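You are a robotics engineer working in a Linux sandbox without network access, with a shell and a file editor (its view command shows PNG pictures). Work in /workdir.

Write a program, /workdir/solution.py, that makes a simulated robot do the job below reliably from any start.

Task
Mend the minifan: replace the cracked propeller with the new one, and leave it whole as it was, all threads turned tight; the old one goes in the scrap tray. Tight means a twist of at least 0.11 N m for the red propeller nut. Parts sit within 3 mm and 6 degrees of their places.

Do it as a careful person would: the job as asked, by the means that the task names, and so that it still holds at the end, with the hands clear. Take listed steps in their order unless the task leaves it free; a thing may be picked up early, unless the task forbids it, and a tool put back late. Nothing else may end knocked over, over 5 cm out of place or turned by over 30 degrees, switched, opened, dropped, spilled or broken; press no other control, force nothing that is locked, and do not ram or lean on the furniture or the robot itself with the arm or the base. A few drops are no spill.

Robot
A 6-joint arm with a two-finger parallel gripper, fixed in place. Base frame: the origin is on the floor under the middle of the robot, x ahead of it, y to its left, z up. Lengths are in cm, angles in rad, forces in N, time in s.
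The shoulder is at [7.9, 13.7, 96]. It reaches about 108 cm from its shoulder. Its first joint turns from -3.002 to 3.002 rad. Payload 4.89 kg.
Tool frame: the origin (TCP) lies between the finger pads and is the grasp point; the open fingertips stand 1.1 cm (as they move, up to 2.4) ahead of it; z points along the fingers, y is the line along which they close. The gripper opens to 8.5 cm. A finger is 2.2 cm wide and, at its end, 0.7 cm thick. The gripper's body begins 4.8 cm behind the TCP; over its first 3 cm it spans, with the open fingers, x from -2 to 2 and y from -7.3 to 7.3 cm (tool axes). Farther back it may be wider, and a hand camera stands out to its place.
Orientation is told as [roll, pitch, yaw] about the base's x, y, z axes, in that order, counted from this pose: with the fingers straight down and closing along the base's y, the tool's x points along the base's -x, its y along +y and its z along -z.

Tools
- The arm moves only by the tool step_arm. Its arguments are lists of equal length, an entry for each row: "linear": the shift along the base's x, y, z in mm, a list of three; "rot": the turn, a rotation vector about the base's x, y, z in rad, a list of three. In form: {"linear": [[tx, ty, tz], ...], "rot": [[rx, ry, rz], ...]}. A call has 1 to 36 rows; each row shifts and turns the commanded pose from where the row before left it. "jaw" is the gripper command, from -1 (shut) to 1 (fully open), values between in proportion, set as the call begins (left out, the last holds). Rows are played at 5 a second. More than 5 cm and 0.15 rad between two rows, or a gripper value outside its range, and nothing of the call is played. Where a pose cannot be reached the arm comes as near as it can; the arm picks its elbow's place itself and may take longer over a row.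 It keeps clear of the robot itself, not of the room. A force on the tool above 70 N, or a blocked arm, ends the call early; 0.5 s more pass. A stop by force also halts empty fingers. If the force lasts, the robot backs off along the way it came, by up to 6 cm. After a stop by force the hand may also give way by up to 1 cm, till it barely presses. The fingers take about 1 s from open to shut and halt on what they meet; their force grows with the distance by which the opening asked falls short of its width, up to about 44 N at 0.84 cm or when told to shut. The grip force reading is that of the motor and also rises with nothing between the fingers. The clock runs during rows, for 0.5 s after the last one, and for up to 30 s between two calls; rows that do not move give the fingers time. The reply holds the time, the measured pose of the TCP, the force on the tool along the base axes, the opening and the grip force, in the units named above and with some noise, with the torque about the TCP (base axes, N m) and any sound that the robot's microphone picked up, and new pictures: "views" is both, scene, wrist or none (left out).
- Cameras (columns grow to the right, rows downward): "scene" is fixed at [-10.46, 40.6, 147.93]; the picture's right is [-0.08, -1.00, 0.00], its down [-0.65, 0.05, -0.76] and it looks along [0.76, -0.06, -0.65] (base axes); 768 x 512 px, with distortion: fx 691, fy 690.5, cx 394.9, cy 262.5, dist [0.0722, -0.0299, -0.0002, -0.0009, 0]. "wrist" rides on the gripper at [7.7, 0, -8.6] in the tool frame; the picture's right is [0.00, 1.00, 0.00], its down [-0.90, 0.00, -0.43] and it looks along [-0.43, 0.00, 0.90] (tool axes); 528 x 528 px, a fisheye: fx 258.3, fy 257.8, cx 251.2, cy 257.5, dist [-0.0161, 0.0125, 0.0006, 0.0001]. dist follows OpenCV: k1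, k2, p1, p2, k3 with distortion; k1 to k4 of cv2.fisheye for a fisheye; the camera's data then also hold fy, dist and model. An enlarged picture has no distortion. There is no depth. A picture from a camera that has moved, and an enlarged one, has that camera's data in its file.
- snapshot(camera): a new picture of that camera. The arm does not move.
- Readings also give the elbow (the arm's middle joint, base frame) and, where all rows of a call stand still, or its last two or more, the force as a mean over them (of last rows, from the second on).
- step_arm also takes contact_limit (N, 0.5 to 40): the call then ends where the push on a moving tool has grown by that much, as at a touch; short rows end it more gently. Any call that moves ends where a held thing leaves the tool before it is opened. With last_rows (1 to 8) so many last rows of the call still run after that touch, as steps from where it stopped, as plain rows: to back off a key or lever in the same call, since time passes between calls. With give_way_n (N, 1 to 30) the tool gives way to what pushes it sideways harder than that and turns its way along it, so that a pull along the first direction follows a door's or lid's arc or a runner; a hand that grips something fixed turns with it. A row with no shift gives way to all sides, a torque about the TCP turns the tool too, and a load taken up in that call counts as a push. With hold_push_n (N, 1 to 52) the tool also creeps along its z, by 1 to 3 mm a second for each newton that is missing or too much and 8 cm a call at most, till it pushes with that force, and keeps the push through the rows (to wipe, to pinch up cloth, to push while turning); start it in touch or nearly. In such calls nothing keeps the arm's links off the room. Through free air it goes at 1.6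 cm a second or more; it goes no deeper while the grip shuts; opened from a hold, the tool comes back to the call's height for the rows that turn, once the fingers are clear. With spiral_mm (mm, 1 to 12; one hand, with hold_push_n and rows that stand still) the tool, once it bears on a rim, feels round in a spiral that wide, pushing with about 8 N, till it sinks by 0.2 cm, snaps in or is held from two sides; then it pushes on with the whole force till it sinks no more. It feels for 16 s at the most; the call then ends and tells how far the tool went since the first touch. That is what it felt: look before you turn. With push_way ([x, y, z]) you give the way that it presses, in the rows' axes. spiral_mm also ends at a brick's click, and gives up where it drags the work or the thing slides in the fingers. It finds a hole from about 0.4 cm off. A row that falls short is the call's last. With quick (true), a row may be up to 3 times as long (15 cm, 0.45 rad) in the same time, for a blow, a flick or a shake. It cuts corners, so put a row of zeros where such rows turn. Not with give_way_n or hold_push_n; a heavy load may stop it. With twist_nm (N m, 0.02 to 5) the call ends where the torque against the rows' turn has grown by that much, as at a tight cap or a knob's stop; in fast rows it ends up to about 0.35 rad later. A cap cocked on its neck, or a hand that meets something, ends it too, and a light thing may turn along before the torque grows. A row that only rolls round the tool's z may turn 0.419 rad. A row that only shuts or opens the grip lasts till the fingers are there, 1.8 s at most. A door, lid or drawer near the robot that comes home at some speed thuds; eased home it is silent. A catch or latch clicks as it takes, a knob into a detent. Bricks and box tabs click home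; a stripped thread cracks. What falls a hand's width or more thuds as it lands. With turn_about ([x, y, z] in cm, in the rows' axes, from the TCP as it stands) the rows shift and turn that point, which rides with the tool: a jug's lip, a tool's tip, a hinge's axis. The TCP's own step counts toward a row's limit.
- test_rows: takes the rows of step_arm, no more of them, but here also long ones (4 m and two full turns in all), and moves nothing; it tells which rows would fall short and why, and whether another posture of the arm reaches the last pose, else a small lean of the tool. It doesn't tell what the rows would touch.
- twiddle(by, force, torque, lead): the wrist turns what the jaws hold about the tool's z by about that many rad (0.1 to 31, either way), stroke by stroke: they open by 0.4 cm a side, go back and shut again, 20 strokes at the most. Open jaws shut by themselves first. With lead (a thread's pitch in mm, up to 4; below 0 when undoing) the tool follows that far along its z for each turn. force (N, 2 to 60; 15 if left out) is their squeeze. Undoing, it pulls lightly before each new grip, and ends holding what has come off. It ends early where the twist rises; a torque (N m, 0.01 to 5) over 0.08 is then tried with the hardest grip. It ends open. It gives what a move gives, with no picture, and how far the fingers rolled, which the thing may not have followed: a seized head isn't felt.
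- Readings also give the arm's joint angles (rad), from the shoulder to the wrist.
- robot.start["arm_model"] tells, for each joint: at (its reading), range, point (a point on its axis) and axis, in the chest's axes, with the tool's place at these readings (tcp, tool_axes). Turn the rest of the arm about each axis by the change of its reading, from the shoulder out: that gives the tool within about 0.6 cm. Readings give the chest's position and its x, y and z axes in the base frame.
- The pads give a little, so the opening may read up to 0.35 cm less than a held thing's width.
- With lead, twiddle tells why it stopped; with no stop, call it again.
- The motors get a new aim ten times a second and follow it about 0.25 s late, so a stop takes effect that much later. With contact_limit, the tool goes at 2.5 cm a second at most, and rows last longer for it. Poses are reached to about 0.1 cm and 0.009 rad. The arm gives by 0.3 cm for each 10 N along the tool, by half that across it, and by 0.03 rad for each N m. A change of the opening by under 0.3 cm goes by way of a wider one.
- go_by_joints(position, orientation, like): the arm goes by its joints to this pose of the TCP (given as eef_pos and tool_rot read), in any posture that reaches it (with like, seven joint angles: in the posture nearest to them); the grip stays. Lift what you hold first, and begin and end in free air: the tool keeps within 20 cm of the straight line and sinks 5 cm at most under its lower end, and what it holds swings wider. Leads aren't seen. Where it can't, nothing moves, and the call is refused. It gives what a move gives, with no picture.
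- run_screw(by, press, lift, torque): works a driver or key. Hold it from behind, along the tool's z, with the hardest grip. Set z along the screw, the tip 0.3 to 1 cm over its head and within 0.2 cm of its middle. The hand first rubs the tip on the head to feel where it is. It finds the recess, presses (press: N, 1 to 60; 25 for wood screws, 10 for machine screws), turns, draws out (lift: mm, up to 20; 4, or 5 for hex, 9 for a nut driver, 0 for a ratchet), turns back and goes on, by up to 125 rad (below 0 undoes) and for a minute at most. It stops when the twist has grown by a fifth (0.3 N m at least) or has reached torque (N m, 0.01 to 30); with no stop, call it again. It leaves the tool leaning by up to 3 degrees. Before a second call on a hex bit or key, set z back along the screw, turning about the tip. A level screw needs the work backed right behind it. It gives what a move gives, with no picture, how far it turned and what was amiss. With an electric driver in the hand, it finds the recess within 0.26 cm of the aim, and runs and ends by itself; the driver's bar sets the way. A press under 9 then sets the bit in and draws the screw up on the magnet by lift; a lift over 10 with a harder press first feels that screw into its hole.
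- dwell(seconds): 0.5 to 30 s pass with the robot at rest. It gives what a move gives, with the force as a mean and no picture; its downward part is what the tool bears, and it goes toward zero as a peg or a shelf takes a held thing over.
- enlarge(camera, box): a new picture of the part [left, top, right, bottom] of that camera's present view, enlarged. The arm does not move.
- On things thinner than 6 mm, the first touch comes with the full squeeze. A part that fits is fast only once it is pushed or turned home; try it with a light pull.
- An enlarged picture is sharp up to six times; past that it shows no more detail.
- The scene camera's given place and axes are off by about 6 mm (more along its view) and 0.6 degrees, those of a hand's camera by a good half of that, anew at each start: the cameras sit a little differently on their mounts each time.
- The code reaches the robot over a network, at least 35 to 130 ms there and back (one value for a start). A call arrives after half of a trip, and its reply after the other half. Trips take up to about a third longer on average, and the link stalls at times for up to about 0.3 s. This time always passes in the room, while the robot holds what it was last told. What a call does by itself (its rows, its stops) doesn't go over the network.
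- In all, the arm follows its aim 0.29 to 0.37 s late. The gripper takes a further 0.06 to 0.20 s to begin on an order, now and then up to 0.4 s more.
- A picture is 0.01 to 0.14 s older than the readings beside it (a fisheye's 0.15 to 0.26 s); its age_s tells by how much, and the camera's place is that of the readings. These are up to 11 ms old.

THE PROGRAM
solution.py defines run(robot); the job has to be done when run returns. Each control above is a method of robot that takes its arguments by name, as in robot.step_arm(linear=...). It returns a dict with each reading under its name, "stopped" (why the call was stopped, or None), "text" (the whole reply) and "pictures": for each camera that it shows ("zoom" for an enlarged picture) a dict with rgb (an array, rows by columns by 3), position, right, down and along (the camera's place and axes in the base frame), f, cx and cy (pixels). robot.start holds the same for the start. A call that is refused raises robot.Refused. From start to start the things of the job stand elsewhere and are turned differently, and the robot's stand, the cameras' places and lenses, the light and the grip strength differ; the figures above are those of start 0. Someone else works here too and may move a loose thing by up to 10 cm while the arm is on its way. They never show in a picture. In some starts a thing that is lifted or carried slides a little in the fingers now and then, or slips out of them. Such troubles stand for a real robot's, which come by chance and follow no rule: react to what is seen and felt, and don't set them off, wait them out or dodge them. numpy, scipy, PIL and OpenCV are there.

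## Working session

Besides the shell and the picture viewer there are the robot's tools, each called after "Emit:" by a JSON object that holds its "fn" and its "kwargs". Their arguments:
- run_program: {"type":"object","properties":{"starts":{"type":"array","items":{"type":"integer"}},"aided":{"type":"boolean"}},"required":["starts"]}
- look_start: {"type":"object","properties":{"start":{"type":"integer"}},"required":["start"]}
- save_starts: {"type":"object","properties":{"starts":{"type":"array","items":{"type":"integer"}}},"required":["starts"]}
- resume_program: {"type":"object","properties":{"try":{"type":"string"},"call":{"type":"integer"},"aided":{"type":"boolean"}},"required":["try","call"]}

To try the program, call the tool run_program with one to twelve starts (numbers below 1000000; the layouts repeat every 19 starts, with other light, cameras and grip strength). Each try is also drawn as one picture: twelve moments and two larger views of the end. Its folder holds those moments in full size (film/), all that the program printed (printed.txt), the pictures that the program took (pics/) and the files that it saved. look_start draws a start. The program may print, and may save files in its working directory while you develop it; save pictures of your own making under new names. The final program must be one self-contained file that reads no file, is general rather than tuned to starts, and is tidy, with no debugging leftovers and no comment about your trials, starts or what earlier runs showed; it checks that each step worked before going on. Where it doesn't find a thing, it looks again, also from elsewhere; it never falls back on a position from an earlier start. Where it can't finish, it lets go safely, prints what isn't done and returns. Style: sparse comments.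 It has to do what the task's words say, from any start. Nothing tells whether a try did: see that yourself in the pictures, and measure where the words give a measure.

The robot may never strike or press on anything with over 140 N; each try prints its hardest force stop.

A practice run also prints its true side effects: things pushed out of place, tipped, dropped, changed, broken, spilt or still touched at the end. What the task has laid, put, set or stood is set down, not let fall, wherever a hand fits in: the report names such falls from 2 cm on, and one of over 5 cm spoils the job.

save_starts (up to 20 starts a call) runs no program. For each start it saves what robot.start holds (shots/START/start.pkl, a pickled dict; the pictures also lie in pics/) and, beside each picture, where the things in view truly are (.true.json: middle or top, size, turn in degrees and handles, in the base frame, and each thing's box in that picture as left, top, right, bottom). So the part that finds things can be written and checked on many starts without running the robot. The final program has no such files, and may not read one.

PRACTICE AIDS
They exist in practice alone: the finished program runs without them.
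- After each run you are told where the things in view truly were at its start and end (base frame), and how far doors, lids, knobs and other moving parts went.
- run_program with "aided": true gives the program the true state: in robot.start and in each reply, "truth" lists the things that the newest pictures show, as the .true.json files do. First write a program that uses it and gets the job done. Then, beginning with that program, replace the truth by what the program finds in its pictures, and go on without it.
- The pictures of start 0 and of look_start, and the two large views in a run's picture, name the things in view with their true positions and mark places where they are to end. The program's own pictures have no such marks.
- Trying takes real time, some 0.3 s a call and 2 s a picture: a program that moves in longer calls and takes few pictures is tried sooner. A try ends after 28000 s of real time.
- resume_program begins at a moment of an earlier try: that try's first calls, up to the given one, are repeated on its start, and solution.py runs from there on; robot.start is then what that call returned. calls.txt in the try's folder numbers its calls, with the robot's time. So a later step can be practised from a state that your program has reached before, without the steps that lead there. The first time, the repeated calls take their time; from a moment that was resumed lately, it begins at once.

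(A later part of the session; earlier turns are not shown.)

Emit:
{"fn": "run_program", "kwargs": {"starts": [6,7,8,9,11,12]}}

```text
start 6: the program ran to its end; ended at 495 s after 262 calls; force stops 0; side effects: none; picture: runs/016_start6/film.png
truly, at the start (base frame, cm): new propeller middle [61.9, 38.9, 74.1], turned 155.0 degrees; red propeller nut middle [51.3, 56.9, 84.1], turned -45.0 degrees; small wire guard middle [51.3, 56.9, 85.0], turned -45.0 degrees; cracked propeller middle [51.2, 56.5, 81.9], turned -45.0 degrees; scrap tray top [77.4, 27.9, 73.3], turned -45.0 degrees; desk minifan middle [51.3, 56.9, 78.4], turned -45.0 degrees; repair board middle [54.8, 50.5, 72.4], turned -45.0 degrees
truly, at the end (base frame, cm): new propeller middle [51.0, 57.2, 81.9], turned -165.0 degrees; red propeller nut middle [51.3, 56.9, 84.1], turned 38.0 degrees; small wire guard middle [51.3, 56.9, 85.0], turned -45.0 degrees; cracked propeller middle [77.3, 27.4, 74.5], turned -75.0 degrees; scrap tray top [77.5, 27.7, 73.3], turned -46.0 degrees; desk minifan middle [51.3, 56.9, 78.4], turned -45.0 degrees; repair board middle [54.8, 50.6, 72.4], turned -45.0 degrees; steel parts dish middle [57.3, 74.2, 73.3], turned -45.0 degrees
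truly, parts that move: left table drawer slides from 0 (shut) to 300 (open) mm: 0 at the start, 0 to 0 on the way, 0 at the end; right table drawer slides from 0 (shut) to 300 (open) mm: 0 at the start, 0 to 0 on the way, 0 at the end; rim ring clip turns from 0 (shut) to 80 (open) degrees: 80 at the start, 80 to 80 on the way, 80 at the end
ard
 452.3 travel<grasp n7 j [32.77,70.61,91.28] y1.03 e[0.0,-0.27,-0.02] F[0.0,0.4,0.3] T0.02 w5.98  
 457.6 travel<grasp n6 cj [32.78,70.84,81.34] y1.03 e[0.01,-0.04,0.03] F[0.6,0.4,-0.2] T0.02 w5.98  
  PIC 41 confirm<grasp
    fit confirm<grasp guard [32.8,70.89,77.3] moved [0.03,0.02,-0.0] tilt 0.1 q 0.92 
 458.7 grasp<fetch n1  [32.8,70.82,80.53] y1.03 e[0.0,-0.07,0.02] F[0.2,0.1,0.3] T-0.04 w5.98  
 460.4 grasp<fetch n5 c [32.85,70.95,78.34] y1.03 e[0.05,0.06,0.03] F[0.1,0.0,-0.2] T-0.03 w5.98  
 462.6 grasp<fetch n1 j [32.84,70.9,78.36] y1.04 e[0.03,0.0,0.05] F[0.0,-0.7,1.5] T0.01 w4.41  
 464.4 fetch<bring_to_fan n5  [32.86,70.81,91.33] y1.04 e[0.05,-0.09,0.03] F[-0.5,0.0,-1.3] T0.01 w4.41  
 466.1 travel<bring_to_fan n5  [39.7,70.36,91.25] y0.96 e[0.17,-0.17,-0.05] F[0.3,0.4,0.0] T0.01 w4.41  
  PIC 42 bring_to_fan<mount_guard
    fit bring_to_fan<mount_guard fan [51.31,56.89,84.0] moved [0.0,-0.03,0.0] tilt 0.0 q 0.69 
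 468.4 travel<bring_to_fan n7  [51.47,57.01,91.19] y0.72 e[0.14,0.07,0.03] F[0.1,0.0,-0.8] T0.02 w4.41  
  PIC 43 check_slide<bring_to_fan
    SLIDE guard [-0.03,0.0,-1.06] tilt 0.3 was [-0.03,0.0,-1.06] true None None
 470.3 travel<bring_to_fan n4  [51.47,57.01,91.18] y0.72 e[0.14,0.07,0.02] F[0.3,0.1,0.0] T0.01 w4.41  
 475.9 lower<mount_guard n24 c [51.34,56.97,88.25] y0.72 e[0.01,0.03,0.59] F[0.4,-0.8,0.8] T-0.04 w4.41 row 24: the force on the tool heard: snap
 477.3 release<mount_guard n1 j [51.34,56.97,88.25] y0.72 e[0.01,0.03,-0.0] F[-0.8,-0.3,0.4] T0.00 w6.00  
 478.8 release<mount_guard n4  [51.21,56.98,91.34] y0.72 e[-0.13,0.04,0.09] F[0.0,-1.0,0.0] T0.01 w6.00  
 481.3 travel<close_views n9  [51.37,57.02,93.16] y0.02 e[0.06,0.1,-0.04] F[0.1,1.0,-1.0] T-0.01 w6.00  
  PIC 44 close_views<inspect
 485.0 travel<close_views n14  [51.27,56.88,93.18] y1.41 e[-0.04,-0.04,-0.02] F[0.2,0.5,0.2] T0.03 w6.00  
  PIC 45 close_views<inspect
    ANY inspect<confirm_seated guard [51.38,56.87,87.15] from [51.3,56.9,87.2] axis [-0.0,-0.01,1.0] tilt 0.4 q 0.84 
    fit inspect<confirm_seated guard [51.4,56.89,87.17] moved [0.02,0.02,0.03] tilt 0.0 q 0.82 
 492.2 travel<confirm_fan n9 j [51.32,56.9,91.23] y0.71 e[0.01,-0.02,-0.07] F[0.0,-0.3,-0.2] T-0.02 w8.48  
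  PIC 46 confirm_fan<confirm_seated
    fit confirm_fan<confirm_seated fan [51.34,56.83,84.0] moved [0.03,-0.1,0.0] tilt 0.0 q 0.60 
STATE 261 withdraw
 494.7 travel<withdraw n8 j [39.94,47.03,103.29] y0.71 e[-0.02,-0.08,-0.01] F[-0.2,0.1,-0.2] T0.00 w8.48  
The minifan is mended.

start 7: the program ran to its end; ended at 523 s after 278 calls; force stops 0; side effects: none; picture: runs/016_start7/film.png
truly, at the start (base frame, cm): new propeller middle [58.6, 49.1, 74.1], turned -45.0 degrees; red propeller nut middle [44.2, 64.0, 84.1], turned -45.0 degrees; small wire guard middle [44.2, 64.0, 85.0], turned -45.0 degrees; cracked propeller middle [44.1, 63.6, 81.9], turned -45.0 degrees; scrap tray top [70.4, 35.0, 73.3], turned -45.0 degrees
truly, at the end (base frame, cm): new propeller middle [44.2, 63.6, 81.9], turned -45.0 degrees; red propeller nut middle [44.2, 64.0, 84.1], turned 46.0 degrees; small wire guard middle [44.2, 64.0, 85.0], turned -47.0 degrees; cracked propeller middle [70.5, 34.3, 74.5], turned -79.0 degrees; scrap tray top [70.7, 34.6, 73.3], turned -43.0 degrees; desk minifan middle [44.2, 64.0, 78.4], turned -45.0 degrees; repair board middle [47.7, 57.6, 72.4], turned -45.0 degrees; steel parts dish middle [50.2, 81.3, 73.3], turned -45.0 degrees
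truly, parts that move: left table drawer slides from 0 (shut) to 300 (open) mm: 0 at the start, 0 to 0 on the way, 0 at the end; right table drawer slides from 0 (shut) to 300 (open) mm: 0 at the start, 0 to 0 on the way, 0 at the end; rim ring clip turns from 0 (shut) to 80 (open) degrees: 80 at the start, 80 to 80 on the way, 80 at the end
n7 j [25.74,78.09,91.42] y1.16 e[-0.0,0.07,0.11] F[0.5,0.3,0.5] T-0.01 w6.00  
 487.0 travel<grasp n6 cj [25.73,77.97,81.31] y1.15 e[-0.01,-0.05,-0.01] F[-0.1,0.1,0.7] T0.04 w6.00  
  PIC 47 confirm<grasp
    fit confirm<grasp guard [25.77,78.01,77.31] moved [0.03,-0.01,-0.0] tilt 0.0 q 0.95 
 488.1 grasp<fetch n1  [25.71,77.97,80.52] y1.15 e[-0.06,-0.04,0.0] F[-1.3,-0.4,-0.8] T-0.03 w6.00  
 489.8 grasp<fetch n5 c [25.77,78.11,78.3] y1.15 e[-0.0,0.1,-0.02] F[-0.7,0.1,-0.4] T-0.02 w6.00  
 491.9 grasp<fetch n1 j [25.76,78.1,78.32] y1.15 e[-0.01,0.08,0.01] F[0.2,0.0,0.2] T-0.02 w4.35  
 493.6 fetch<bring_to_fan n5  [25.78,78.09,91.34] y1.15 e[0.01,0.06,0.03] F[-0.9,-0.2,-0.4] T-0.03 w4.35  
 495.3 travel<bring_to_fan n5  [30.63,75.83,91.28] y1.08 e[-0.03,0.03,-0.03] F[0.0,0.6,-0.7] T-0.02 w4.35  
  PIC 48 bring_to_fan<mount_guard
    fit bring_to_fan<mount_guard fan [44.22,63.92,84.01] moved [0.02,-0.01,0.0] tilt 0.0 q 0.68 
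 497.7 travel<bring_to_fan n8  [44.13,64.08,91.07] y0.85 e[-0.12,0.09,-0.05] F[0.1,0.6,-0.2] T0.03 w4.35  
  PIC 49 check_slide<bring_to_fan
    SLIDE guard [-0.08,0.0,-1.01] tilt 0.1 was [-0.08,0.0,-1.01] true None None
 499.7 travel<bring_to_fan n4  [44.13,64.08,91.08] y0.85 e[-0.12,0.09,-0.04] F[0.1,1.0,-0.5] T0.03 w4.35  
 505.3 lower<mount_guard n24 c [44.2,63.97,88.24] y0.85 e[-0.05,-0.02,0.62] F[0.2,-0.7,-0.2] T0.03 w4.35 row 24: the force on the tool heard: snap
 506.4 release<mount_guard n1 j [44.2,63.97,88.24] y0.85 e[-0.04,-0.02,-0.0] F[1.0,-0.7,-0.2] T-0.04 w6.11  
 507.9 release<mount_guard n4  [44.29,64.1,91.27] y0.85 e[0.06,0.11,0.03] F[0.8,0.3,0.3] T0.00 w6.11  
 510.4 travel<close_views n9  [44.11,63.96,93.2] y0.15 e[-0.09,0.02,-0.01] F[-0.3,0.4,0.7] T0.05 w6.11  
  PIC 50 close_views<inspect
 514.0 travel<close_views n14  [44.19,63.99,93.19] y1.55 e[-0.01,0.05,-0.02] F[-0.9,-1.0,-0.1] T-0.01 w6.11  
  PIC 51 close_views<inspect
    ANY inspect<confirm_seated guard [44.26,63.87,87.13] from [44.2,63.9,87.2] axis [-0.0,-0.01,1.0] tilt 0.8 q 0.83 
    fit inspect<confirm_seated guard [44.28,63.89,87.13] moved [0.02,0.03,-0.0] tilt 0.0 q 0.83 
 520.6 travel<confirm_fan n8 j [44.2,63.97,91.31] y0.85 e[0.0,0.03,-0.0] F[-0.7,-0.6,0.3] T0.03 w8.49  
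  PIC 52 confirm_fan<confirm_seated
    fit confirm_fan<confirm_seated fan [44.16,63.83,84.01] moved [-0.04,-0.1,0.0] tilt 0.0 q 0.48 
STATE 277 withdraw
 523.1 travel<withdraw n8 j [34.3,52.61,103.29] y0.85 e[-0.01,-0.04,-0.02] F[-0.8,0.2,-0.4] T0.00 w8.49  
The minifan is mended.

start 8: the program ran to its end; ended at 499 s after 264 calls; force stops 0; side effects: none; picture: runs/016_start8/film.png
truly, at the start (base frame, cm): new propeller middle [66.4, 49.9, 74.1], turned -55.0 degrees; red propeller nut middle [58.3, 71.1, 84.1], turned -45.0 degrees; small wire guard middle [58.3, 71.1, 85.0], turned -45.0 degrees; cracked propeller middle [58.3, 70.7, 81.9], turned -45.0 degrees; scrap tray top [84.5, 42.1, 73.3], turned -45.0 degrees
truly, at the end (base frame, cm): new propeller middle [58.3, 70.8, 81.9], turned -47.0 degrees; red propeller nut middle [58.4, 71.2, 84.1], turned 28.0 degrees; small wire guard middle [58.4, 71.2, 85.0], turned -45.0 degrees; cracked propeller middle [84.3, 41.8, 74.5], turned -71.0 degrees; scrap tray top [84.5, 42.1, 73.3], turned -45.0 degrees; desk minifan middle [58.4, 71.2, 78.4], turned -47.0 degrees; repair board middle [61.9, 64.7, 72.4], turned -45.0 degrees; steel parts dish middle [64.3, 88.4, 73.3], turned -45.0 degrees
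truly, parts that move: right table drawer slides from 0 (shut) to 300 (open) mm: 0 at the start, 0 to 0 on the way, 0 at the end; rim ring clip turns from 0 (shut) to 80 (open) degrees: 80 at the start, 80 to 80 on the way, 80 at the end
rasp n7 j [38.14,81.96,91.08] y1.04 e[-0.25,0.3,-0.21] F[0.3,1.3,-0.2] T-0.02 w5.99  
 462.8 travel<grasp n6 cj [38.37,81.74,81.26] y1.04 e[-0.02,0.08,-0.04] F[-0.6,0.0,0.4] T-0.01 w5.99  
  PIC 41 confirm<grasp
    fit confirm<grasp guard [38.44,81.67,77.3] moved [0.06,0.0,-0.0] tilt 0.2 q 0.96 
 463.9 grasp<fetch n1  [38.47,81.71,80.52] y1.04 e[0.02,0.05,0.02] F[0.1,-0.2,0.0] T0.06 w5.99  
 465.6 grasp<fetch n5 c [38.33,81.76,78.28] y1.04 e[-0.11,0.09,-0.02] F[0.0,0.3,-0.7] T-0.02 w5.99  
 467.8 grasp<fetch n1 j [38.34,81.75,78.33] y1.04 e[-0.09,0.07,0.03] F[-0.1,0.7,-0.5] T0.01 w4.37  
 469.6 fetch<bring_to_fan n5  [38.45,81.53,91.29] y1.04 e[0.03,-0.16,0.0] F[0.6,-0.1,-1.0] T0.01 w4.37  
 471.3 travel<bring_to_fan n5  [44.63,81.41,91.34] y0.98 e[0.1,-0.11,0.05] F[0.6,0.0,-1.1] T0.05 w4.37  
  PIC 42 bring_to_fan<mount_guard
    fit bring_to_fan<mount_guard fan [58.3,71.24,83.99] moved [-0.05,0.12,0.0] tilt 0.0 q 0.65 
 473.5 travel<bring_to_fan n7  [58.54,71.26,91.18] y0.79 e[0.18,0.12,0.06] F[0.1,-0.5,-0.7] T0.01 w4.37  
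  PIC 43 check_slide<bring_to_fan
    SLIDE guard [-0.02,0.0,-1.03] tilt 0.1 was [-0.02,0.0,-1.03] true None None
 475.5 travel<bring_to_fan n4  [58.39,71.19,91.1] y0.79 e[0.03,0.05,-0.02] F[0.8,-1.1,-0.9] T0.05 w4.37  
 481.1 lower<mount_guard n24 c [58.36,71.19,88.23] y0.79 e[-0.0,0.05,0.61] F[-0.7,0.0,0.6] T-0.03 w4.37 row 24: the force on the tool heard: snap
 482.4 release<mount_guard n1 j [58.33,71.08,88.24] y0.79 e[-0.03,-0.06,0.01] F[0.8,0.4,-0.1] T-0.01 w5.95  
 484.0 release<mount_guard n4  [58.21,71.12,91.41] y0.79 e[-0.14,0.0,0.18] F[0.1,0.4,-0.8] T0.02 w5.95  
 486.5 travel<close_views n9  [58.38,71.08,93.22] y0.09 e[0.03,-0.04,0.03] F[-0.4,-0.8,0.1] T0.01 w5.95  
  PIC 44 close_views<inspect
 489.9 travel<close_views n13  [58.3,71.09,93.29] y1.48 e[-0.05,-0.03,0.1] F[-0.2,0.3,-0.2] T-0.02 w5.95  
  PIC 45 close_views<inspect
    ANY inspect<confirm_seated guard [58.37,71.16,87.14] from [58.4,71.1,87.2] axis [-0.0,-0.01,1.0] tilt 0.5 q 0.81 
    fit inspect<confirm_seated guard [58.38,71.18,87.13] moved [0.01,0.02,-0.01] tilt 0.0 q 0.80 
 497.0 travel<confirm_fan n8 j [58.32,71.07,91.33] y0.78 e[-0.03,-0.05,0.04] F[-0.6,-0.6,-0.9] T-0.01 w8.53  
  PIC 46 confirm_fan<confirm_seated
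    fit confirm_fan<confirm_seated fan [58.31,71.13,83.99] moved [-0.04,0.01,0.0] tilt 0.0 q 0.57 
STATE 263 withdraw
 499.4 travel<withdraw n8 j [47.75,60.55,103.06] y0.78 e[0.02,0.02,-0.23] F[0.3,0.1,-0.2] T0.02 w8.53  
The minifan is mended.

start 9: the program ran to its end; ended at 474 s after 250 calls; force stops 0; side effects: none; picture: runs/016_start9/film.png
truly, at the start (base frame, cm): new propeller middle [76.3, 52.7, 74.1], turned -45.0 degrees; red propeller nut middle [61.8, 67.6, 84.1], turned -45.0 degrees; small wire guard middle [61.8, 67.6, 85.0], turned -45.0 degrees; cracked propeller middle [61.8, 67.2, 81.9], turned -45.0 degrees; scrap tray top [88.0, 38.6, 73.3], turned -45.0 degrees
truly, at the end (base frame, cm): new propeller middle [61.8, 67.2, 81.9], turned -45.0 degrees; red propeller nut middle [61.9, 67.6, 84.1], turned 22.0 degrees; small wire guard middle [61.9, 67.6, 85.0], turned -45.0 degrees; cracked propeller middle [88.1, 38.0, 74.5], turned -69.0 degrees; scrap tray top [88.3, 38.3, 73.3], turned -44.0 degrees; desk minifan middle [61.9, 67.6, 78.4], turned -45.0 degrees; repair board middle [65.4, 61.2, 72.4], turned -45.0 degrees; steel parts dish middle [67.8, 84.9, 73.3], turned -45.0 degrees
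truly, parts that move: right table drawer slides from 0 (shut) to 300 (open) mm: 0 at the start, 0 to 0 on the way, 0 at the end; rim ring clip turns from 0 (shut) to 80 (open) degrees: 80 at the start, 80 to 80 on the way, 80 at the end
sp n7 j [41.72,79.16,91.32] y0.99 e[-0.19,-0.17,0.02] F[-0.1,-0.4,0.0] T0.01 w6.02  
 437.1 travel<grasp n6 cj [41.79,79.2,81.15] y0.99 e[-0.12,-0.13,-0.15] F[-0.8,0.3,0.0] T0.01 w6.02  
  PIC 36 confirm<grasp
    fit confirm<grasp guard [41.92,79.35,77.3] moved [0.0,0.02,-0.0] tilt 0.1 q 0.97 
 438.1 grasp<fetch n1  [41.8,79.29,80.45] y0.99 e[-0.12,-0.06,-0.05] F[0.8,0.0,0.6] T0.00 w6.02  
 439.8 grasp<fetch n5 c [41.87,79.39,78.35] y0.99 e[-0.05,0.04,0.05] F[-0.7,0.3,0.0] T0.03 w6.02  
 442.0 grasp<fetch n1 j [41.89,79.37,78.36] y0.99 e[-0.02,0.02,0.05] F[-0.2,-1.5,-0.6] T0.01 w4.38  
 443.7 fetch<bring_to_fan n5  [41.92,79.13,91.45] y0.99 e[0.01,-0.22,0.15] F[0.4,1.1,-1.3] T-0.01 w4.38  
 445.4 travel<bring_to_fan n5  [48.92,79.16,91.61] y0.93 e[-0.03,-0.11,0.31] F[0.5,-0.7,-1.1] T-0.02 w4.38  
  PIC 37 bring_to_fan<mount_guard
    fit bring_to_fan<mount_guard fan [61.82,67.67,84.0] moved [0.0,0.18,0.0] tilt 0.0 q 0.66 
 447.6 travel<bring_to_fan n7  [61.5,67.52,91.13] y0.73 e[-0.31,0.03,-0.03] F[0.1,0.6,-1.2] T-0.02 w4.38  
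  PIC 38 check_slide<bring_to_fan
    SLIDE guard [-0.01,0.0,-1.06] tilt 0.1 was [-0.01,0.0,-1.06] true None None
 449.4 travel<bring_to_fan n4  [61.66,67.59,91.18] y0.73 e[-0.15,0.1,0.02] F[-0.1,-1.3,0.5] T-0.01 w4.38  
 455.2 lower<mount_guard n24 c [61.79,67.52,88.27] y0.73 e[-0.02,0.03,0.61] F[-2.2,1.8,0.9] T0.02 w4.38 row 24: the force on the tool heard: snap
 456.6 release<mount_guard n1 j [61.9,67.49,88.27] y0.73 e[0.09,-0.0,-0.0] F[-0.2,-0.8,0.4] T-0.02 w5.97  
 458.1 release<mount_guard n4  [62.0,67.36,91.12] y0.73 e[0.17,-0.13,-0.15] F[0.0,-0.4,0.2] T-0.02 w5.97  
 460.6 travel<close_views n9  [61.95,67.63,93.14] y0.03 e[0.14,0.14,-0.06] F[-0.7,-0.5,-0.7] T-0.01 w5.97  
  PIC 39 close_views<inspect
 464.1 travel<close_views n14  [61.83,67.61,93.27] y1.43 e[0.02,0.12,0.07] F[-0.7,-0.9,0.6] T-0.05 w5.97  
  PIC 40 close_views<inspect
    ANY inspect<confirm_seated guard [61.82,67.51,87.17] from [61.8,67.5,87.2] axis [-0.0,-0.01,1.0] tilt 0.5 q 0.85 
    fit inspect<confirm_seated guard [61.83,67.54,87.16] moved [0.01,0.02,-0.02] tilt 0.0 q 0.84 
 471.6 travel<confirm_fan n9 j [61.85,67.65,91.33] y0.73 e[0.04,0.16,0.03] F[0.3,-0.1,-1.6] T0.02 w8.53  
  PIC 41 confirm_fan<confirm_seated
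    fit confirm_fan<confirm_seated fan [61.68,67.52,84.0] moved [-0.13,0.04,0.0] tilt 0.0 q 0.47 
STATE 249 withdraw
 474.1 travel<withdraw n8 j [50.75,57.53,103.02] y0.73 e[0.16,0.0,-0.28] F[-0.1,-0.3,0.4] T0.01 w8.53  
The minifan is mended.

start 11: the program ran to its end; ended at 492 s after 266 calls; force stops 0; side effects: none; picture: runs/016_start11/film.png
truly, at the start (base frame, cm): new propeller middle [69.2, 52.7, 74.1], turned -45.0 degrees; red propeller nut middle [54.8, 67.5, 84.1], turned -45.0 degrees; small wire guard middle [54.8, 67.5, 85.0], turned -45.0 degrees; cracked propeller middle [54.7, 67.2, 81.9], turned -45.0 degrees; scrap tray top [81.0, 38.5, 73.3], turned -45.0 degrees
truly, at the end (base frame, cm): new propeller middle [54.7, 67.2, 81.9], turned -45.0 degrees; red propeller nut middle [54.8, 67.6, 84.1], turned 47.0 degrees; small wire guard middle [54.8, 67.6, 85.0], turned -45.0 degrees; cracked propeller middle [80.8, 38.3, 74.5], turned -71.0 degrees; scrap tray top [81.0, 38.5, 73.3], turned -45.0 degrees; desk minifan middle [54.8, 67.6, 78.4], turned -45.0 degrees; repair board middle [58.3, 61.2, 72.4], turned -45.0 degrees; steel parts dish middle [60.8, 84.9, 73.3], turned -45.0 degrees
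truly, parts that move: right table drawer slides from 0 (shut) to 300 (open) mm: 0 at the start, 0 to 0 on the way, 0 at the end; rim ring clip turns from 0 (shut) to 80 (open) degrees: 80 at the start, 80 to 80 on the way, 80 at the end
9.9 travel<grasp n7 j [35.54,80.36,91.63] y1.06 e[0.04,-0.05,0.33] F[0.0,0.5,0.5] T0.00 w6.06  
 455.2 travel<grasp n6 cj [35.73,80.68,81.36] y1.06 e[0.23,0.27,0.05] F[-0.1,0.2,-0.9] T0.01 w6.06  
  PIC 41 confirm<grasp
    fit confirm<grasp guard [35.53,80.43,77.3] moved [0.03,0.02,-0.0] tilt 0.0 q 1.00 
 456.3 grasp<fetch n1  [35.81,80.57,80.64] y1.06 e[0.28,0.14,0.13] F[0.0,-0.9,0.6] T0.02 w6.06  
 457.9 grasp<fetch n5 c [35.51,80.54,78.27] y1.06 e[-0.02,0.11,-0.04] F[0.4,-0.5,-0.6] T-0.03 w6.06  
 459.8 grasp<fetch n1 j [35.5,80.53,78.34] y1.06 e[-0.03,0.09,0.04] F[-0.7,1.2,2.4] T0.01 w4.39  
 461.5 fetch<bring_to_fan n5  [35.54,80.65,91.25] y1.06 e[0.01,0.21,-0.05] F[0.7,0.3,-0.1] T0.02 w4.39  
 463.1 travel<bring_to_fan n5  [42.07,80.32,91.37] y1.00 e[0.0,0.04,0.07] F[1.2,0.4,-1.2] T-0.03 w4.39  
  PIC 42 bring_to_fan<mount_guard
    fit bring_to_fan<mount_guard fan [54.83,67.45,84.0] moved [0.06,-0.07,0.0] tilt 0.0 q 0.72 
 465.6 travel<bring_to_fan n8  [54.78,67.81,91.18] y0.79 e[-0.04,0.23,0.04] F[0.7,-0.4,-0.7] T-0.02 w4.39  
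  PIC 43 check_slide<bring_to_fan
    SLIDE guard [-0.07,0.0,-1.04] tilt 0.2 was [-0.07,0.0,-1.04] true None None
 467.5 travel<bring_to_fan n4  [54.78,67.72,91.22] y0.79 e[-0.04,0.14,0.08] F[0.3,0.5,-1.2] T0.01 w4.39  
 473.2 lower<mount_guard n24 c [54.82,67.56,88.23] y0.79 e[-0.0,-0.02,0.59] F[1.1,4.5,-0.8] T0.00 w4.39 row 24: the force on the tool heard: snap
 475.1 release<mount_guard n1 j [54.82,67.57,88.23] y0.79 e[-0.0,-0.01,0.0] F[0.2,-0.5,-1.1] T0.00 w5.99  
 476.6 release<mount_guard n4  [54.76,67.47,91.14] y0.79 e[-0.04,-0.1,-0.09] F[-0.2,-0.1,0.3] T0.00 w5.99  
 479.0 travel<close_views n9  [54.7,67.4,93.11] y0.09 e[-0.07,-0.13,-0.09] F[-1.0,-0.5,0.2] T-0.02 w5.99  
  PIC 44 close_views<inspect
 482.6 travel<close_views n14  [54.73,67.53,93.19] y1.48 e[-0.04,0.0,-0.01] F[0.0,0.5,0.1] T-0.01 w5.99  
  PIC 45 close_views<inspect
    ANY inspect<confirm_seated guard [54.79,67.5,87.2] from [54.8,67.5,87.2] axis [-0.01,-0.0,1.0] tilt 0.5 q 0.85 
    fit inspect<confirm_seated guard [54.82,67.52,87.18] moved [0.02,0.01,-0.02] tilt 0.0 q 0.85 
 489.2 travel<confirm_fan n8 j [54.81,67.4,91.3] y0.79 e[0.04,-0.13,-0.0] F[0.0,-0.1,0.0] T0.03 w8.47  
  PIC 46 confirm_fan<confirm_seated
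    fit confirm_fan<confirm_seated fan [54.75,67.5,84.0] moved [-0.02,-0.02,0.0] tilt 0.0 q 0.47 
STATE 265 withdraw
 491.6 travel<withdraw n8 j [44.31,57.13,103.1] y0.78 e[0.16,0.19,-0.2] F[0.8,0.1,0.0] T-0.01 w8.47  
The minifan is mended.

start 12: the program ran to its end; ended at 474 s after 243 calls; force stops 0; side effects: none; picture: runs/016_start12/film.png
truly, at the start (base frame, cm): new propeller middle [70.3, 55.0, 74.1], turned 122.0 degrees; red propeller nut middle [58.3, 71.1, 84.1], turned -45.0 degrees; small wire guard middle [58.3, 71.1, 85.0], turned -45.0 degrees; cracked propeller middle [58.2, 70.7, 81.9], turned -45.0 degrees; scrap tray top [84.5, 42.1, 73.3], turned -45.0 degrees; desk minifan middle [58.3, 71.1, 78.4], turned -45.0 degrees; repair board middle [61.8, 64.7, 72.4], turned -45.0 degrees
truly, at the end (base frame, cm): new propeller middle [58.5, 71.2, 81.9], turned 76.0 degrees; red propeller nut middle [58.1, 71.0, 84.1], turned 31.0 degrees; small wire guard middle [58.1, 71.0, 85.0], turned -45.0 degrees; cracked propeller middle [84.3, 41.8, 74.5], turned -69.0 degrees; scrap tray top [84.5, 42.1, 73.3], turned -45.0 degrees; desk minifan middle [58.1, 71.0, 78.4], turned -44.0 degrees; repair board middle [61.8, 64.7, 72.4], turned -45.0 degrees; steel parts dish middle [64.3, 88.4, 73.3], turned -45.0 degrees
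truly, parts that move: left table drawer slides from 0 (shut) to 300 (open) mm: 0 at the start, 0 to 0 on the way, 0 at the end; right table drawer slides from 0 (shut) to 300 (open) mm: 0 at the start, 0 to 0 on the way, 0 at the end; rim ring clip turns from 0 (shut) to 80 (open) degrees: 80 at the start, 80 to 80 on the way, 80 at the end
rasp n6 j [38.85,81.36,91.19] y1.03 e[-0.09,0.09,-0.12] F[-0.7,0.5,0.1] T0.02 w6.04  
 435.6 travel<grasp n6 cj [38.96,81.45,81.43] y1.03 e[0.02,0.18,0.11] F[-0.1,0.9,-0.1] T-0.03 w6.04  
  PIC 36 confirm<grasp
    fit confirm<grasp guard [38.95,81.26,77.32] moved [-0.01,-0.0,-0.0] tilt 0.3 q 0.88 
 436.8 grasp<fetch n1  [38.98,81.43,80.59] y1.03 e[0.04,0.16,0.07] F[0.0,-0.9,0.7] T-0.02 w6.04  
 438.5 grasp<fetch n5 c [38.94,81.27,78.31] y1.03 e[-0.01,0.01,-0.01] F[0.7,-0.3,0.1] T-0.02 w6.04  
 440.8 grasp<fetch n1 j [38.95,81.27,78.32] y1.04 e[0.0,0.01,0.0] F[-0.4,0.1,2.0] T0.00 w4.42  
 442.5 fetch<bring_to_fan n5  [38.93,81.25,91.34] y1.03 e[-0.02,-0.01,0.03] F[0.3,0.5,-0.5] T0.00 w4.42  
 444.3 travel<bring_to_fan n5  [44.33,81.46,91.33] y0.99 e[-0.04,-0.11,0.02] F[-0.2,-0.6,-1.1] T0.05 w4.42  
  PIC 37 bring_to_fan<mount_guard
    fit bring_to_fan<mount_guard fan [57.92,71.05,84.01] moved [-0.19,0.05,-0.0] tilt 0.0 q 0.67 
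 446.6 travel<bring_to_fan n7  [58.22,71.05,91.27] y0.78 e[0.1,0.04,0.16] F[-0.2,-0.3,-0.3] T0.02 w4.42  
  PIC 38 check_slide<bring_to_fan
    SLIDE guard [-0.01,0.0,-1.0] tilt 0.2 was [-0.01,0.0,-1.0] true None None
 448.6 travel<bring_to_fan n4  [58.14,70.97,91.24] y0.78 e[0.02,-0.04,0.13] F[0.0,0.8,-0.9] T-0.01 w4.42  
 454.3 lower<mount_guard n24 c [58.08,70.99,88.23] y0.78 e[-0.04,-0.02,0.62] F[-0.7,-1.4,1.2] T-0.01 w4.42 row 24: the force on the tool heard: snap
 455.7 release<mount_guard n1 j [58.1,70.9,88.23] y0.79 e[-0.02,-0.11,0.0] F[0.0,0.9,1.0] T-0.02 w5.97  
 457.3 release<mount_guard n4  [58.3,70.94,91.14] y0.79 e[0.19,-0.04,-0.09] F[-0.4,0.4,-0.6] T0.01 w5.97  
 459.9 travel<close_views n9  [58.15,71.03,93.23] y0.09 e[0.04,0.03,0.02] F[0.8,1.1,0.6] T-0.01 w5.97  
  PIC 39 close_views<inspect
 463.6 travel<close_views n14  [58.04,71.01,93.2] y1.49 e[-0.07,0.01,-0.01] F[0.0,0.2,0.3] T0.02 w5.97  
  PIC 40 close_views<inspect
    ANY inspect<confirm_seated guard [58.13,70.98,87.15] from [58.1,71.0,87.2] axis [-0.0,-0.01,1.0] tilt 0.6 q 0.83 
    fit inspect<confirm_seated guard [58.14,71.01,87.13] moved [0.01,0.03,-0.01] tilt 0.0 q 0.84 
 471.2 travel<confirm_fan n9 j [58.13,70.99,91.32] y0.79 e[0.02,-0.01,0.01] F[0.5,0.3,-0.2] T0.03 w8.51  
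  PIC 41 confirm_fan<confirm_seated
    fit confirm_fan<confirm_seated fan [58.02,70.93,84.01] moved [-0.09,-0.07,0.0] tilt 0.0 q 0.57 
STATE 242 withdraw
 473.8 travel<withdraw n8 j [47.48,60.44,103.28] y0.78 e[-0.02,0.04,-0.03] F[0.4,0.7,0.6] T-0.01 w8.51  
The minifan is mended.
```

```bash
cd /workdir && for s in 6 7 8 9 11 12; do echo "== $s"; grep -E 'Trying|Traceback|heard|CAL|Not done|mended' runs/016_start$s/printed.txt | cut -c1-170; done
```

```text
== 6
    CAL [51.31,56.89,87.2] q 1.00 [0.171,-0.332,-0.613,0.0,0.001,-0.004] [-0.24,0.46] 
  38.1 fetch<put_aside n3  [51.23,56.75,89.69] y0.72 e[-0.06,-0.07,-0.09] F[0.4,-0.1,-1.4] T-0.02 w4.41  heard: pop
Trying again: the fingers met something over the nut.
 475.9 lower<mount_guard n24 c [51.34,56.97,88.25] y0.72 e[0.01,0.03,0.59] F[0.4,-0.8,0.8] T-0.04 w4.41 row 24: the force on the tool heard: snap
The minifan is mended.
== 7
    CAL [44.22,63.94,87.21] q 1.00 [0.11,-0.101,-0.195,-0.005,-0.001,0.005] [-0.23,0.45] 
  39.0 fetch<put_aside n3  [44.26,63.94,89.76] y0.85 e[0.08,0.07,-0.05] F[-0.2,-0.4,-0.6] T-0.02 w4.42  heard: pop
Trying again: the new propeller slipped out of the fingers.
 232.1 sweep<search n2  [58.67,49.3,91.2] y0.56 e[-0.03,-0.08,-8.81] F[-0.6,-0.4,-1.5] T0.00 w0.00 row 1: the held thing left th heard: thud
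Trying again: the arm was stopped on its way.
Trying again: the fingers met something over the nut.
 505.3 lower<mount_guard n24 c [44.2,63.97,88.24] y0.85 e[-0.05,-0.02,0.62] F[0.2,-0.7,-0.2] T0.03 w4.35 row 24: the force on the tool heard: snap
The minifan is mended.
== 8
    CAL [58.34,71.09,87.19] q 1.00 [0.054,-0.265,0.219,-0.01,0.006,-0.004] [-0.2,0.5] 
  39.0 fetch<put_aside n3  [58.24,71.05,89.8] y0.78 e[-0.07,0.02,-0.0] F[-0.2,-0.7,-0.6] T0.02 w4.41  heard: pop
Trying again: the nut is not where it was.
 481.1 lower<mount_guard n24 c [58.36,71.19,88.23] y0.79 e[-0.0,0.05,0.61] F[-0.7,0.0,0.6] T-0.03 w4.37 row 24: the force on the tool heard: snap
The minifan is mended.
== 9
    CAL [61.82,67.58,87.2] q 1.00 [-0.127,0.041,0.259,0.003,0.006,-0.006] [-0.24,0.45] 
  39.2 fetch<put_aside n3  [61.7,67.67,89.67] y0.73 e[-0.08,0.18,-0.11] F[0.1,-1.1,-1.2] T0.01 w4.42  heard: pop
 455.2 lower<mount_guard n24 c [61.79,67.52,88.27] y0.73 e[-0.02,0.03,0.61] F[-2.2,1.8,0.9] T0.02 w4.38 row 24: the force on the tool heard: snap
The minifan is mended.
== 11
    CAL [54.78,67.52,87.2] q 1.00 [-0.393,-0.161,-1.103,-0.002,0.003,0.006] [-0.18,0.42] 
  39.3 fetch<put_aside n3  [54.79,67.38,89.74] y0.78 e[0.02,-0.05,-0.06] F[0.3,0.4,-0.2] T-0.04 w4.37  heard: pop
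 166.3 travel<set_down n24  [66.79,41.63,91.25] y0.49 e[-0.23,0.36,-0.05] F[0.3,-1.0,-0.3] T0.02 w0.02 row 24: the held thing left t heard: thud
Trying again: the nut slipped out of the fingers.
 473.2 lower<mount_guard n24 c [54.82,67.56,88.23] y0.79 e[-0.0,-0.02,0.59] F[1.1,4.5,-0.8] T0.00 w4.39 row 24: the force on the tool heard: snap
The minifan is mended.
== 12
    CAL [58.28,71.06,87.21] q 0.99 [-0.086,-0.13,0.362,-0.007,0.01,-0.004] [-0.2,0.51] 
  39.0 fetch<put_aside n3  [58.29,70.94,89.86] y0.78 e[0.03,-0.05,0.05] F[0.3,0.6,-1.0] T-0.02 w4.37  heard: pop
 454.3 lower<mount_guard n24 c [58.08,70.99,88.23] y0.78 e[-0.04,-0.02,0.62] F[-0.7,-1.4,1.2] T-0.01 w4.42 row 24: the force on the tool heard: snap
The minifan is mended.
```

```bash
cd /workdir && for s in 6 7 8 9 11 12; do echo "== $s"; grep -E 'snug|tighten_nut n' runs/016_start$s/printed.txt | grep -oE ' T-?[0-9.]+' | tr -d '\n'; echo; done; sed -n '/STATE.*start_nut/,/STATE.*mount_guard/p' runs/016_start9/printed.txt | cut -c1-200
```

```text
== 6
 T0.02 T0.00 T-0.02 T0.00 T-0.01 T0.01 T0.02 T0.00 T0.04 T-0.03 T0.02 T0.01 T-0.02 T0.02 T0.03 T0.01 T-0.01 T0.01 T0.02 T-0.01 T-0.01 T-0.03 T-0.02 T0.00 T-0.03 T-0.03 T-0.13 T-0.07 T0.14 T0.10 T0.13 T0.18 T0.18 T0.18 T0.20 T0.19 T0.15 T0.08 T0.27 T0.39 T0.09 T-0.03 T0.02
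== 7
 T0.01 T-0.01 T0.02 T-0.02 T-0.02 T0.02 T0.01 T0.02 T-0.01 T0.02 T0.02 T0.00 T0.02 T-0.01 T-0.01 T0.02 T0.03 T0.02 T0.02 T0.02 T-0.01 T0.03 T0.03 T0.00 T0.01 T-0.04 T-0.07 T-0.04 T0.03 T0.11 T0.08 T0.10 T0.11 T0.16 T0.20 T0.10 T0.20 T0.08 T0.03 T0.03
== 8
 T0.00 T0.03 T0.02 T-0.02 T0.00 T-0.04 T0.00 T0.00 T0.00 T0.01 T0.04 T0.03 T0.00 T-0.01 T0.04 T0.01 T0.01 T0.04 T-0.02 T-0.01 T0.01 T-0.01 T-0.03 T0.01 T0.03 T-0.03 T-0.13 T-0.09 T0.09 T0.17 T0.14 T0.14 T0.13 T0.16 T0.18 T0.16 T0.19 T0.19 T0.18 T0.16 T0.18 T0.23 T0.28 T0.16 T0.00 T-0.01
== 9
 T0.00 T0.00 T-0.03 T0.01 T0.01 T0.01 T0.07 T-0.02 T-0.01 T-0.04 T0.00 T0.02 T0.00 T-0.01 T0.00 T0.01 T-0.04 T-0.02 T0.04 T-0.01 T-0.01 T-0.02 T-0.03 T-0.05 T0.00 T-0.03 T-0.14 T-0.04 T0.06 T0.14 T0.13 T0.13 T0.10 T0.16 T0.19 T0.15 T0.19 T0.15 T0.15 T0.33 T0.35 T0.14 T0.04 T0.00
== 11
 T0.01 T0.00 T0.02 T0.02 T0.03 T-0.02 T0.03 T-0.03 T0.02 T-0.06 T0.05 T-0.01 T0.02 T-0.02 T0.00 T-0.02 T-0.03 T-0.01 T0.02 T0.01 T0.01 T0.02 T0.01 T0.01 T0.00 T0.04 T-0.11 T-0.06 T0.03 T0.06 T0.08 T0.15 T0.13 T0.17 T0.16 T0.18 T0.18 T0.18 T0.16 T0.25 T0.34 T0.26 T0.00 T-0.01
== 12
 T0.02 T-0.01 T0.01 T0.00 T0.01 T0.01 T0.02 T0.00 T0.00 T0.01 T0.03 T-0.02 T-0.01 T0.00 T0.03 T0.00 T0.01 T0.03 T0.03 T0.01 T0.01 T0.00 T0.02 T-0.01 T-0.03 T-0.02 T-0.14 T-0.07 T0.14 T0.10 T0.15 T0.14 T0.12 T0.21 T0.24 T0.17 T0.02 T0.00
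STATE 149 start_nut
 262.3 travel<grasp n8 j [75.04,41.72,91.14] y0.38 e[-0.36,-0.15,-0.16] F[-0.1,0.0,-0.2] T0.00 w4.21  
 268.6 travel<grasp n6 cj [75.52,41.8,78.67] y0.38 e[0.12,-0.07,0.0] F[0.4,0.5,0.0] T-0.04 w4.21  
  PIC 28 confirm<grasp
    fit confirm<grasp nut [75.4,41.9,74.8] moved [0.0,0.03,0.0] tilt 0.0 q 0.89 
 269.6 grasp<fetch n1  [75.65,41.88,77.9] y0.38 e[0.25,-0.02,0.03] F[-0.3,0.8,-0.2] T-0.02 w4.21  
 271.4 grasp<fetch n5 c [75.46,41.86,75.65] y0.37 e[0.06,-0.04,-0.02] F[0.3,-0.7,0.0] T0.02 w4.21  
 272.6 grasp<fetch n1 j [75.45,41.87,75.65] y0.37 e[0.04,-0.03,-0.01] F[0.3,0.2,-0.5] T-0.02 w2.54  
 274.6 fetch<bring_to_fan n6  [75.34,42.01,91.52] y0.37 e[-0.08,0.12,0.22] F[-0.9,-0.5,-0.3] T0.00 w2.54  
 276.9 travel<bring_to_fan n8  [68.58,59.65,91.46] y0.60 e[-0.42,0.17,0.16] F[-0.7,-0.6,-0.6] T-0.02 w2.54  
  PIC 29 bring_to_fan<start_nut
    fit bring_to_fan<start_nut fan [61.62,67.57,84.0] moved [-0.21,0.02,0.0] tilt 0.0 q 0.80 
 282.1 travel<bring_to_fan n22  [61.9,67.36,91.4] y-2.76 e[0.1,-0.18,0.1] F[0.0,1.3,-0.3] T-0.02 w2.54  
 284.7 travel<bring_to_fan n4 c [61.95,67.57,88.02] y-2.76 e[0.15,0.03,0.07] F[0.5,-0.9,-0.4] T0.02 w2.54  
  PIC 30 check_slide<bring_to_fan
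    SLIDE nut [-0.03,0.0,-0.85] tilt 0.3 was [-0.03,0.0,-0.85] true None None
 286.5 travel<bring_to_fan n4 c [61.95,67.57,88.02] y-2.76 e[0.15,0.03,0.07] F[0.3,-0.1,-1.0] T0.00 w2.54  
 290.4 lower<start_nut n25 c [61.81,67.46,86.49] y-2.76 e[0.01,-0.08,0.94] F[-0.7,0.5,-2.5] T-0.03 w2.54 row 17: the force on the tool 
 299.8 start_nut n40 ht [61.82,67.47,86.36] y-2.07 e[0.0,-0.06,-0.13] F[-1.0,-0.9,4.4] T-0.02 w2.54  
 301.1 pull_is_resisted<start_nut n8 c [61.82,67.47,86.36] y-2.07 e[0.0,-0.06,-0.38] F[0.7,-0.8,0.6] T-0.06 w2.54 row 4: the force on the tool  
 302.0 pull_is_resisted<start_nut n1  [61.82,67.48,86.36] y-2.07 e[0.0,-0.05,0.22] F[-2.5,-3.6,6.0] T0.00 w2.54  
 303.7 release<start_nut n1 j [61.82,67.47,86.36] y-2.07 e[0.0,-0.06,0.22] F[0.5,0.5,0.3] T0.02 w4.23  
 305.2 release<start_nut n4  [61.68,67.7,89.17] y-2.07 e[-0.12,0.19,-0.04] F[0.1,-0.2,-0.6] T0.00 w4.23  
  PIC 31 confirm<start_nut
    fit confirm<start_nut nut [61.81,67.49,85.5] moved [-0.02,-0.07,0.0] tilt 0.0 q 0.94 
STATE 170 tighten_nut
 311.1 travel<grasp n24 cj [61.79,67.26,89.31] y0.72 e[-0.0,-0.16,-0.06] F[0.7,0.1,-0.2] T-0.01 w4.23  
  PIC 32 confirm<grasp
    fit confirm<grasp nut [61.8,67.51,85.5] moved [0.0,0.09,0.0] tilt 0.0 q 0.96 
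 312.1 grasp<tighten_nut n1  [61.9,67.24,88.59] y0.72 e[0.1,-0.27,0.02] F[0.8,0.1,0.1] T0.00 w4.23  
 313.8 grasp<tighten_nut n5 c [61.79,67.36,86.45] y0.72 e[-0.01,-0.15,0.08] F[0.6,-0.3,-0.4] T0.00 w4.23  
 315.3 grasp<tighten_nut n1 j [61.78,67.4,86.42] y0.72 e[-0.02,-0.09,0.04] F[-1.2,1.1,-0.1] T-0.03 w2.57  
 316.6 regrip_nut<tighten_nut n1 j [61.77,67.38,86.39] y0.72 e[-0.02,-0.1,0.0] F[0.0,0.3,-0.4] T0.01 w4.17  
 317.5 regrip_nut<tighten_nut n1  [61.68,67.45,85.98] y0.72 e[-0.13,-0.04,-0.04] F[-0.5,0.4,-0.2] T0.01 w4.17  
 319.8 roll_to<regrip_nut n8  [61.75,67.48,85.99] y-2.75 e[-0.04,-0.0,-0.02] F[0.5,-0.7,0.0] T0.01 w4.17  
 321.3 regrip_nut<tighten_nut n1 j [61.77,67.44,86.0] y-2.75 e[-0.02,-0.04,-0.01] F[-0.1,-0.2,0.3] T0.01 w2.63  
 328.9 tighten_nut n30 t [61.81,67.41,85.92] y-2.07 e[0.02,-0.07,0.0] F[-0.1,-0.3,-2.4] T0.07 w2.63  
 331.1 regrip_nut<tighten_nut n1 j [61.79,67.42,86.02] y-2.07 e[0.0,-0.06,0.1] F[0.6,-0.6,0.0] T-0.02 w4.19  
 332.0 regrip_nut<tighten_nut n1  [61.84,67.52,86.02] y-2.07 e[0.03,0.03,0.0] F[-0.2,-0.5,0.3] T-0.01 w4.19  
 335.5 roll_to<regrip_nut n14  [61.81,67.51,86.03] y-2.75 e[-0.01,0.01,0.01] F[0.3,0.4,-0.2] T0.00 w4.19  
 337.2 regrip_nut<tighten_nut n1 j [61.82,67.47,86.02] y-2.75 e[0.0,-0.03,-0.0] F[0.5,-1.7,-0.1] T-0.04 w2.59  
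 344.8 tighten_nut n30 t [61.83,67.45,85.94] y-2.07 e[0.01,-0.04,0.01] F[1.8,1.7,-2.2] T0.00 w2.59  
 347.0 regrip_nut<tighten_nut n1 j [61.84,67.45,86.07] y-2.07 e[0.02,-0.04,0.14] F[-0.4,0.0,1.3] T0.02 w4.21  
 347.9 regrip_nut<tighten_nut n1  [61.84,67.45,86.08] y-2.07 e[0.03,-0.04,0.06] F[-0.1,-0.3,0.4] T0.00 w4.21  
 351.4 roll_to<regrip_nut n14  [61.8,67.51,86.19] y-2.76 e[-0.02,0.04,0.15] F[0.3,-0.1,-0.4] T-0.04 w4.21  
 352.7 regrip_nut<tighten_nut n1 j [61.84,67.45,86.2] y-2.76 e[0.02,-0.03,0.12] F[0.7,-2.5,0.3] T-0.01 w2.56  
 359.4 tighten_nut n30 t [61.83,67.46,86.08] y-2.07 e[0.01,-0.02,0.09] F[0.3,-0.5,2.6] T0.00 w2.49  
 360.7 regrip_nut<tighten_nut n1 j [61.84,67.46,86.0] y-2.07 e[0.02,-0.02,0.01] F[-0.6,0.3,0.1] T0.01 w4.23  
 361.6 regrip_nut<tighten_nut n1  [61.75,67.48,86.1] y-2.07 e[-0.06,-0.01,0.08] F[0.3,-0.1,-0.5] T-0.04 w4.23  
 365.1 roll_to<regrip_nut n14  [61.77,67.51,86.06] y-2.76 e[-0.02,0.03,0.02] F[0.4,0.1,0.1] T0.00 w4.23  
 366.6 regrip_nut<tighten_nut n1 j [61.8,67.44,86.1] y-2.76 e[0.02,-0.05,0.05] F[1.2,-3.1,-0.6] T-0.02 w2.56  
 373.4 tighten_nut n30 t [61.82,67.41,85.98] y-2.07 e[0.04,-0.08,0.02] F[3.0,-1.3,-0.5] T0.04 w2.56  
 374.5 regrip_nut<tighten_nut n1 j [61.74,67.48,85.99] y-2.08 e[-0.04,-0.01,0.03] F[0.5,0.7,0.5] T-0.01 w4.16  
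 375.4 regrip_nut<tighten_nut n1  [61.73,67.48,85.99] y-2.08 e[-0.08,-0.01,-0.03] F[0.4,-0.6,-0.5] T-0.01 w4.16  
 379.1 roll_to<regrip_nut n15  [61.81,67.59,86.05] y-2.76 e[0.03,0.11,0.04] F[0.3,0.3,-0.7] T0.00 w4.16  
 380.6 regrip_nut<tighten_nut n1 j [61.83,67.51,86.08] y-2.75 e[0.04,-0.0,0.06] F[0.4,-2.0,0.5] T-0.02 w2.61  
 388.2 tighten_nut n30 t [61.86,67.5,85.96] y-2.08 e[0.07,-0.01,0.03] F[-0.4,-0.6,0.0] T-0.03 w2.61  
 390.4 regrip_nut<tighten_nut n1 j [61.86,67.5,86.06] y-2.08 e[0.06,-0.01,0.12] F[0.7,0.3,-0.2] T-0.05 w4.19  
 391.3 regrip_nut<tighten_nut n1  [61.86,67.5,86.07] y-2.08 e[0.05,0.01,0.05] F[-0.7,-0.1,-0.2] T0.00 w4.19  
 395.0 roll_to<regrip_nut n15  [61.83,67.56,86.12] y-2.76 e[0.0,0.07,0.09] F[-0.4,0.3,-0.6] T0.00 w4.19  
 396.5 regrip_nut<tighten_nut n1 j [61.85,67.51,86.12] y-2.76 e[0.02,0.0,0.06] F[1.0,-2.5,-0.1] T-0.03 w2.56  
 401.7 tighten_nut n30 t [61.83,67.52,86.07] y-0.63 e[0.0,0.01,0.1] F[0.7,-1.3,0.4] T-0.14 w2.56 row 24: the torque grew by th 
 402.6 snug<tighten_nut n1  [61.83,67.52,86.07] y-0.62 e[0.0,0.0,0.5] F[-1.1,-1.9,11.2] T-0.04 w2.56  
 403.5 snug<tighten_nut n1  [61.83,67.52,86.07] y-0.64 e[0.0,0.0,0.5] F[-0.8,-2.1,10.3] T0.06 w2.56  
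 404.4 snug<tighten_nut n1  [61.82,67.51,86.06] y-0.67 e[-0.01,-0.01,0.49] F[0.5,1.9,6.7] T0.14 w2.56  
 405.3 snug<tighten_nut n1  [61.84,67.52,86.05] y-0.70 e[0.01,0.0,0.48] F[-1.1,-1.6,8.3] T0.13 w2.56  
 406.2 snug<tighten_nut n1  [61.84,67.52,86.04] y-0.73 e[0.01,0.0,0.47] F[-2.4,1.2,10.0] T0.13 w2.56  
 407.5 snug<tighten_nut n1  [61.83,67.52,86.04] y-0.76 e[0.0,0.0,0.47] F[-1.3,0.8,8.1] T0.10 w2.56  
 408.4 snug<tighten_nut n1  [61.84,67.52,86.04] y-0.79 e[0.01,0.0,0.47] F[-3.3,-0.9,9.1] T0.16 w2.56  
 409.4 snug<tighten_nut n1  [61.85,67.52,86.03] y-0.82 e[0.02,0.0,0.46] F[-3.0,-1.5,9.1] T0.19 w2.56  
 410.3 snug<tighten_nut n1  [61.85,67.52,86.03] y-0.85 e[0.02,0.0,0.46] F[-1.3,-1.7,9.4] T0.15 w2.56  
 411.2 snug<tighten_nut n1  [61.85,67.52,86.02] y-0.88 e[0.02,0.0,0.45] F[-0.1,-1.2,8.7] T0.19 w2.56  
 412.1 snug<tighten_nut n1  [61.85,67.52,86.0] y-0.91 e[0.02,0.0,0.43] F[-0.2,-1.4,8.6] T0.15 w2.56  
 413.0 snug<tighten_nut n1  [61.85,67.52,86.0] y-0.94 e[0.02,0.0,0.43] F[1.5,-1.8,9.5] T0.15 w2.56  
 413.9 snug<tighten_nut n1  [61.84,67.53,85.99] y-0.96 e[0.01,0.01,0.42] F[0.9,-4.1,8.8] T0.33 w2.56  
 414.8 snug<tighten_nut n1  [61.83,67.55,85.98] y-0.99 e[0.0,0.03,0.41] F[1.5,-1.7,7.1] T0.35 w2.56  
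 416.6 snug<tighten_nut n1  [61.84,67.56,85.98] y-1.00 e[0.01,0.04,-0.09] F[-0.1,-0.8,0.2] T0.14 w2.56  
 418.9 release<tighten_nut n1 j [61.82,67.56,86.06] y-1.01 e[-0.02,0.02,0.03] F[0.2,0.7,0.3] T0.04 w4.16  
 420.4 release<tighten_nut n4  [61.92,67.52,88.87] y-1.01 e[0.09,-0.02,-0.17] F[0.8,0.0,-0.2] T0.00 w4.16  
 423.2 travel<close_views n11  [61.87,67.51,91.41] y0.03 e[0.06,0.02,0.11] F[0.6,-0.2,-0.6] T0.00 w4.16  
  PIC 33 close_views<inspect
 426.6 travel<close_views n13  [61.91,67.44,91.31] y1.43 e[0.1,-0.05,0.01] F[-0.1,-0.2,0.6] T0.01 w4.16  
  PIC 34 close_views<inspect
    ANY inspect<confirm_seated nut [61.87,67.61,85.0] from [61.8,67.5,85.0] axis [0.05,0.05,1.0] tilt 4.0 q 0.94 
    fit inspect<confirm_seated nut [61.82,67.56,85.01] moved [-0.05,-0.05,0.01] tilt 0.0 q 0.96 
 429.3 travel<confirm_fan n9 j [61.94,67.54,91.41] y0.73 e[0.13,0.05,0.11] F[-0.3,0.1,0.2] T0.00 w8.47  
  PIC 35 confirm_fan<confirm_seated
    fit confirm_fan<confirm_seated fan [61.76,67.53,84.0] moved [-0.05,0.05,0.0] tilt 0.0 q 0.92 
STATE 228 mount_guard
```

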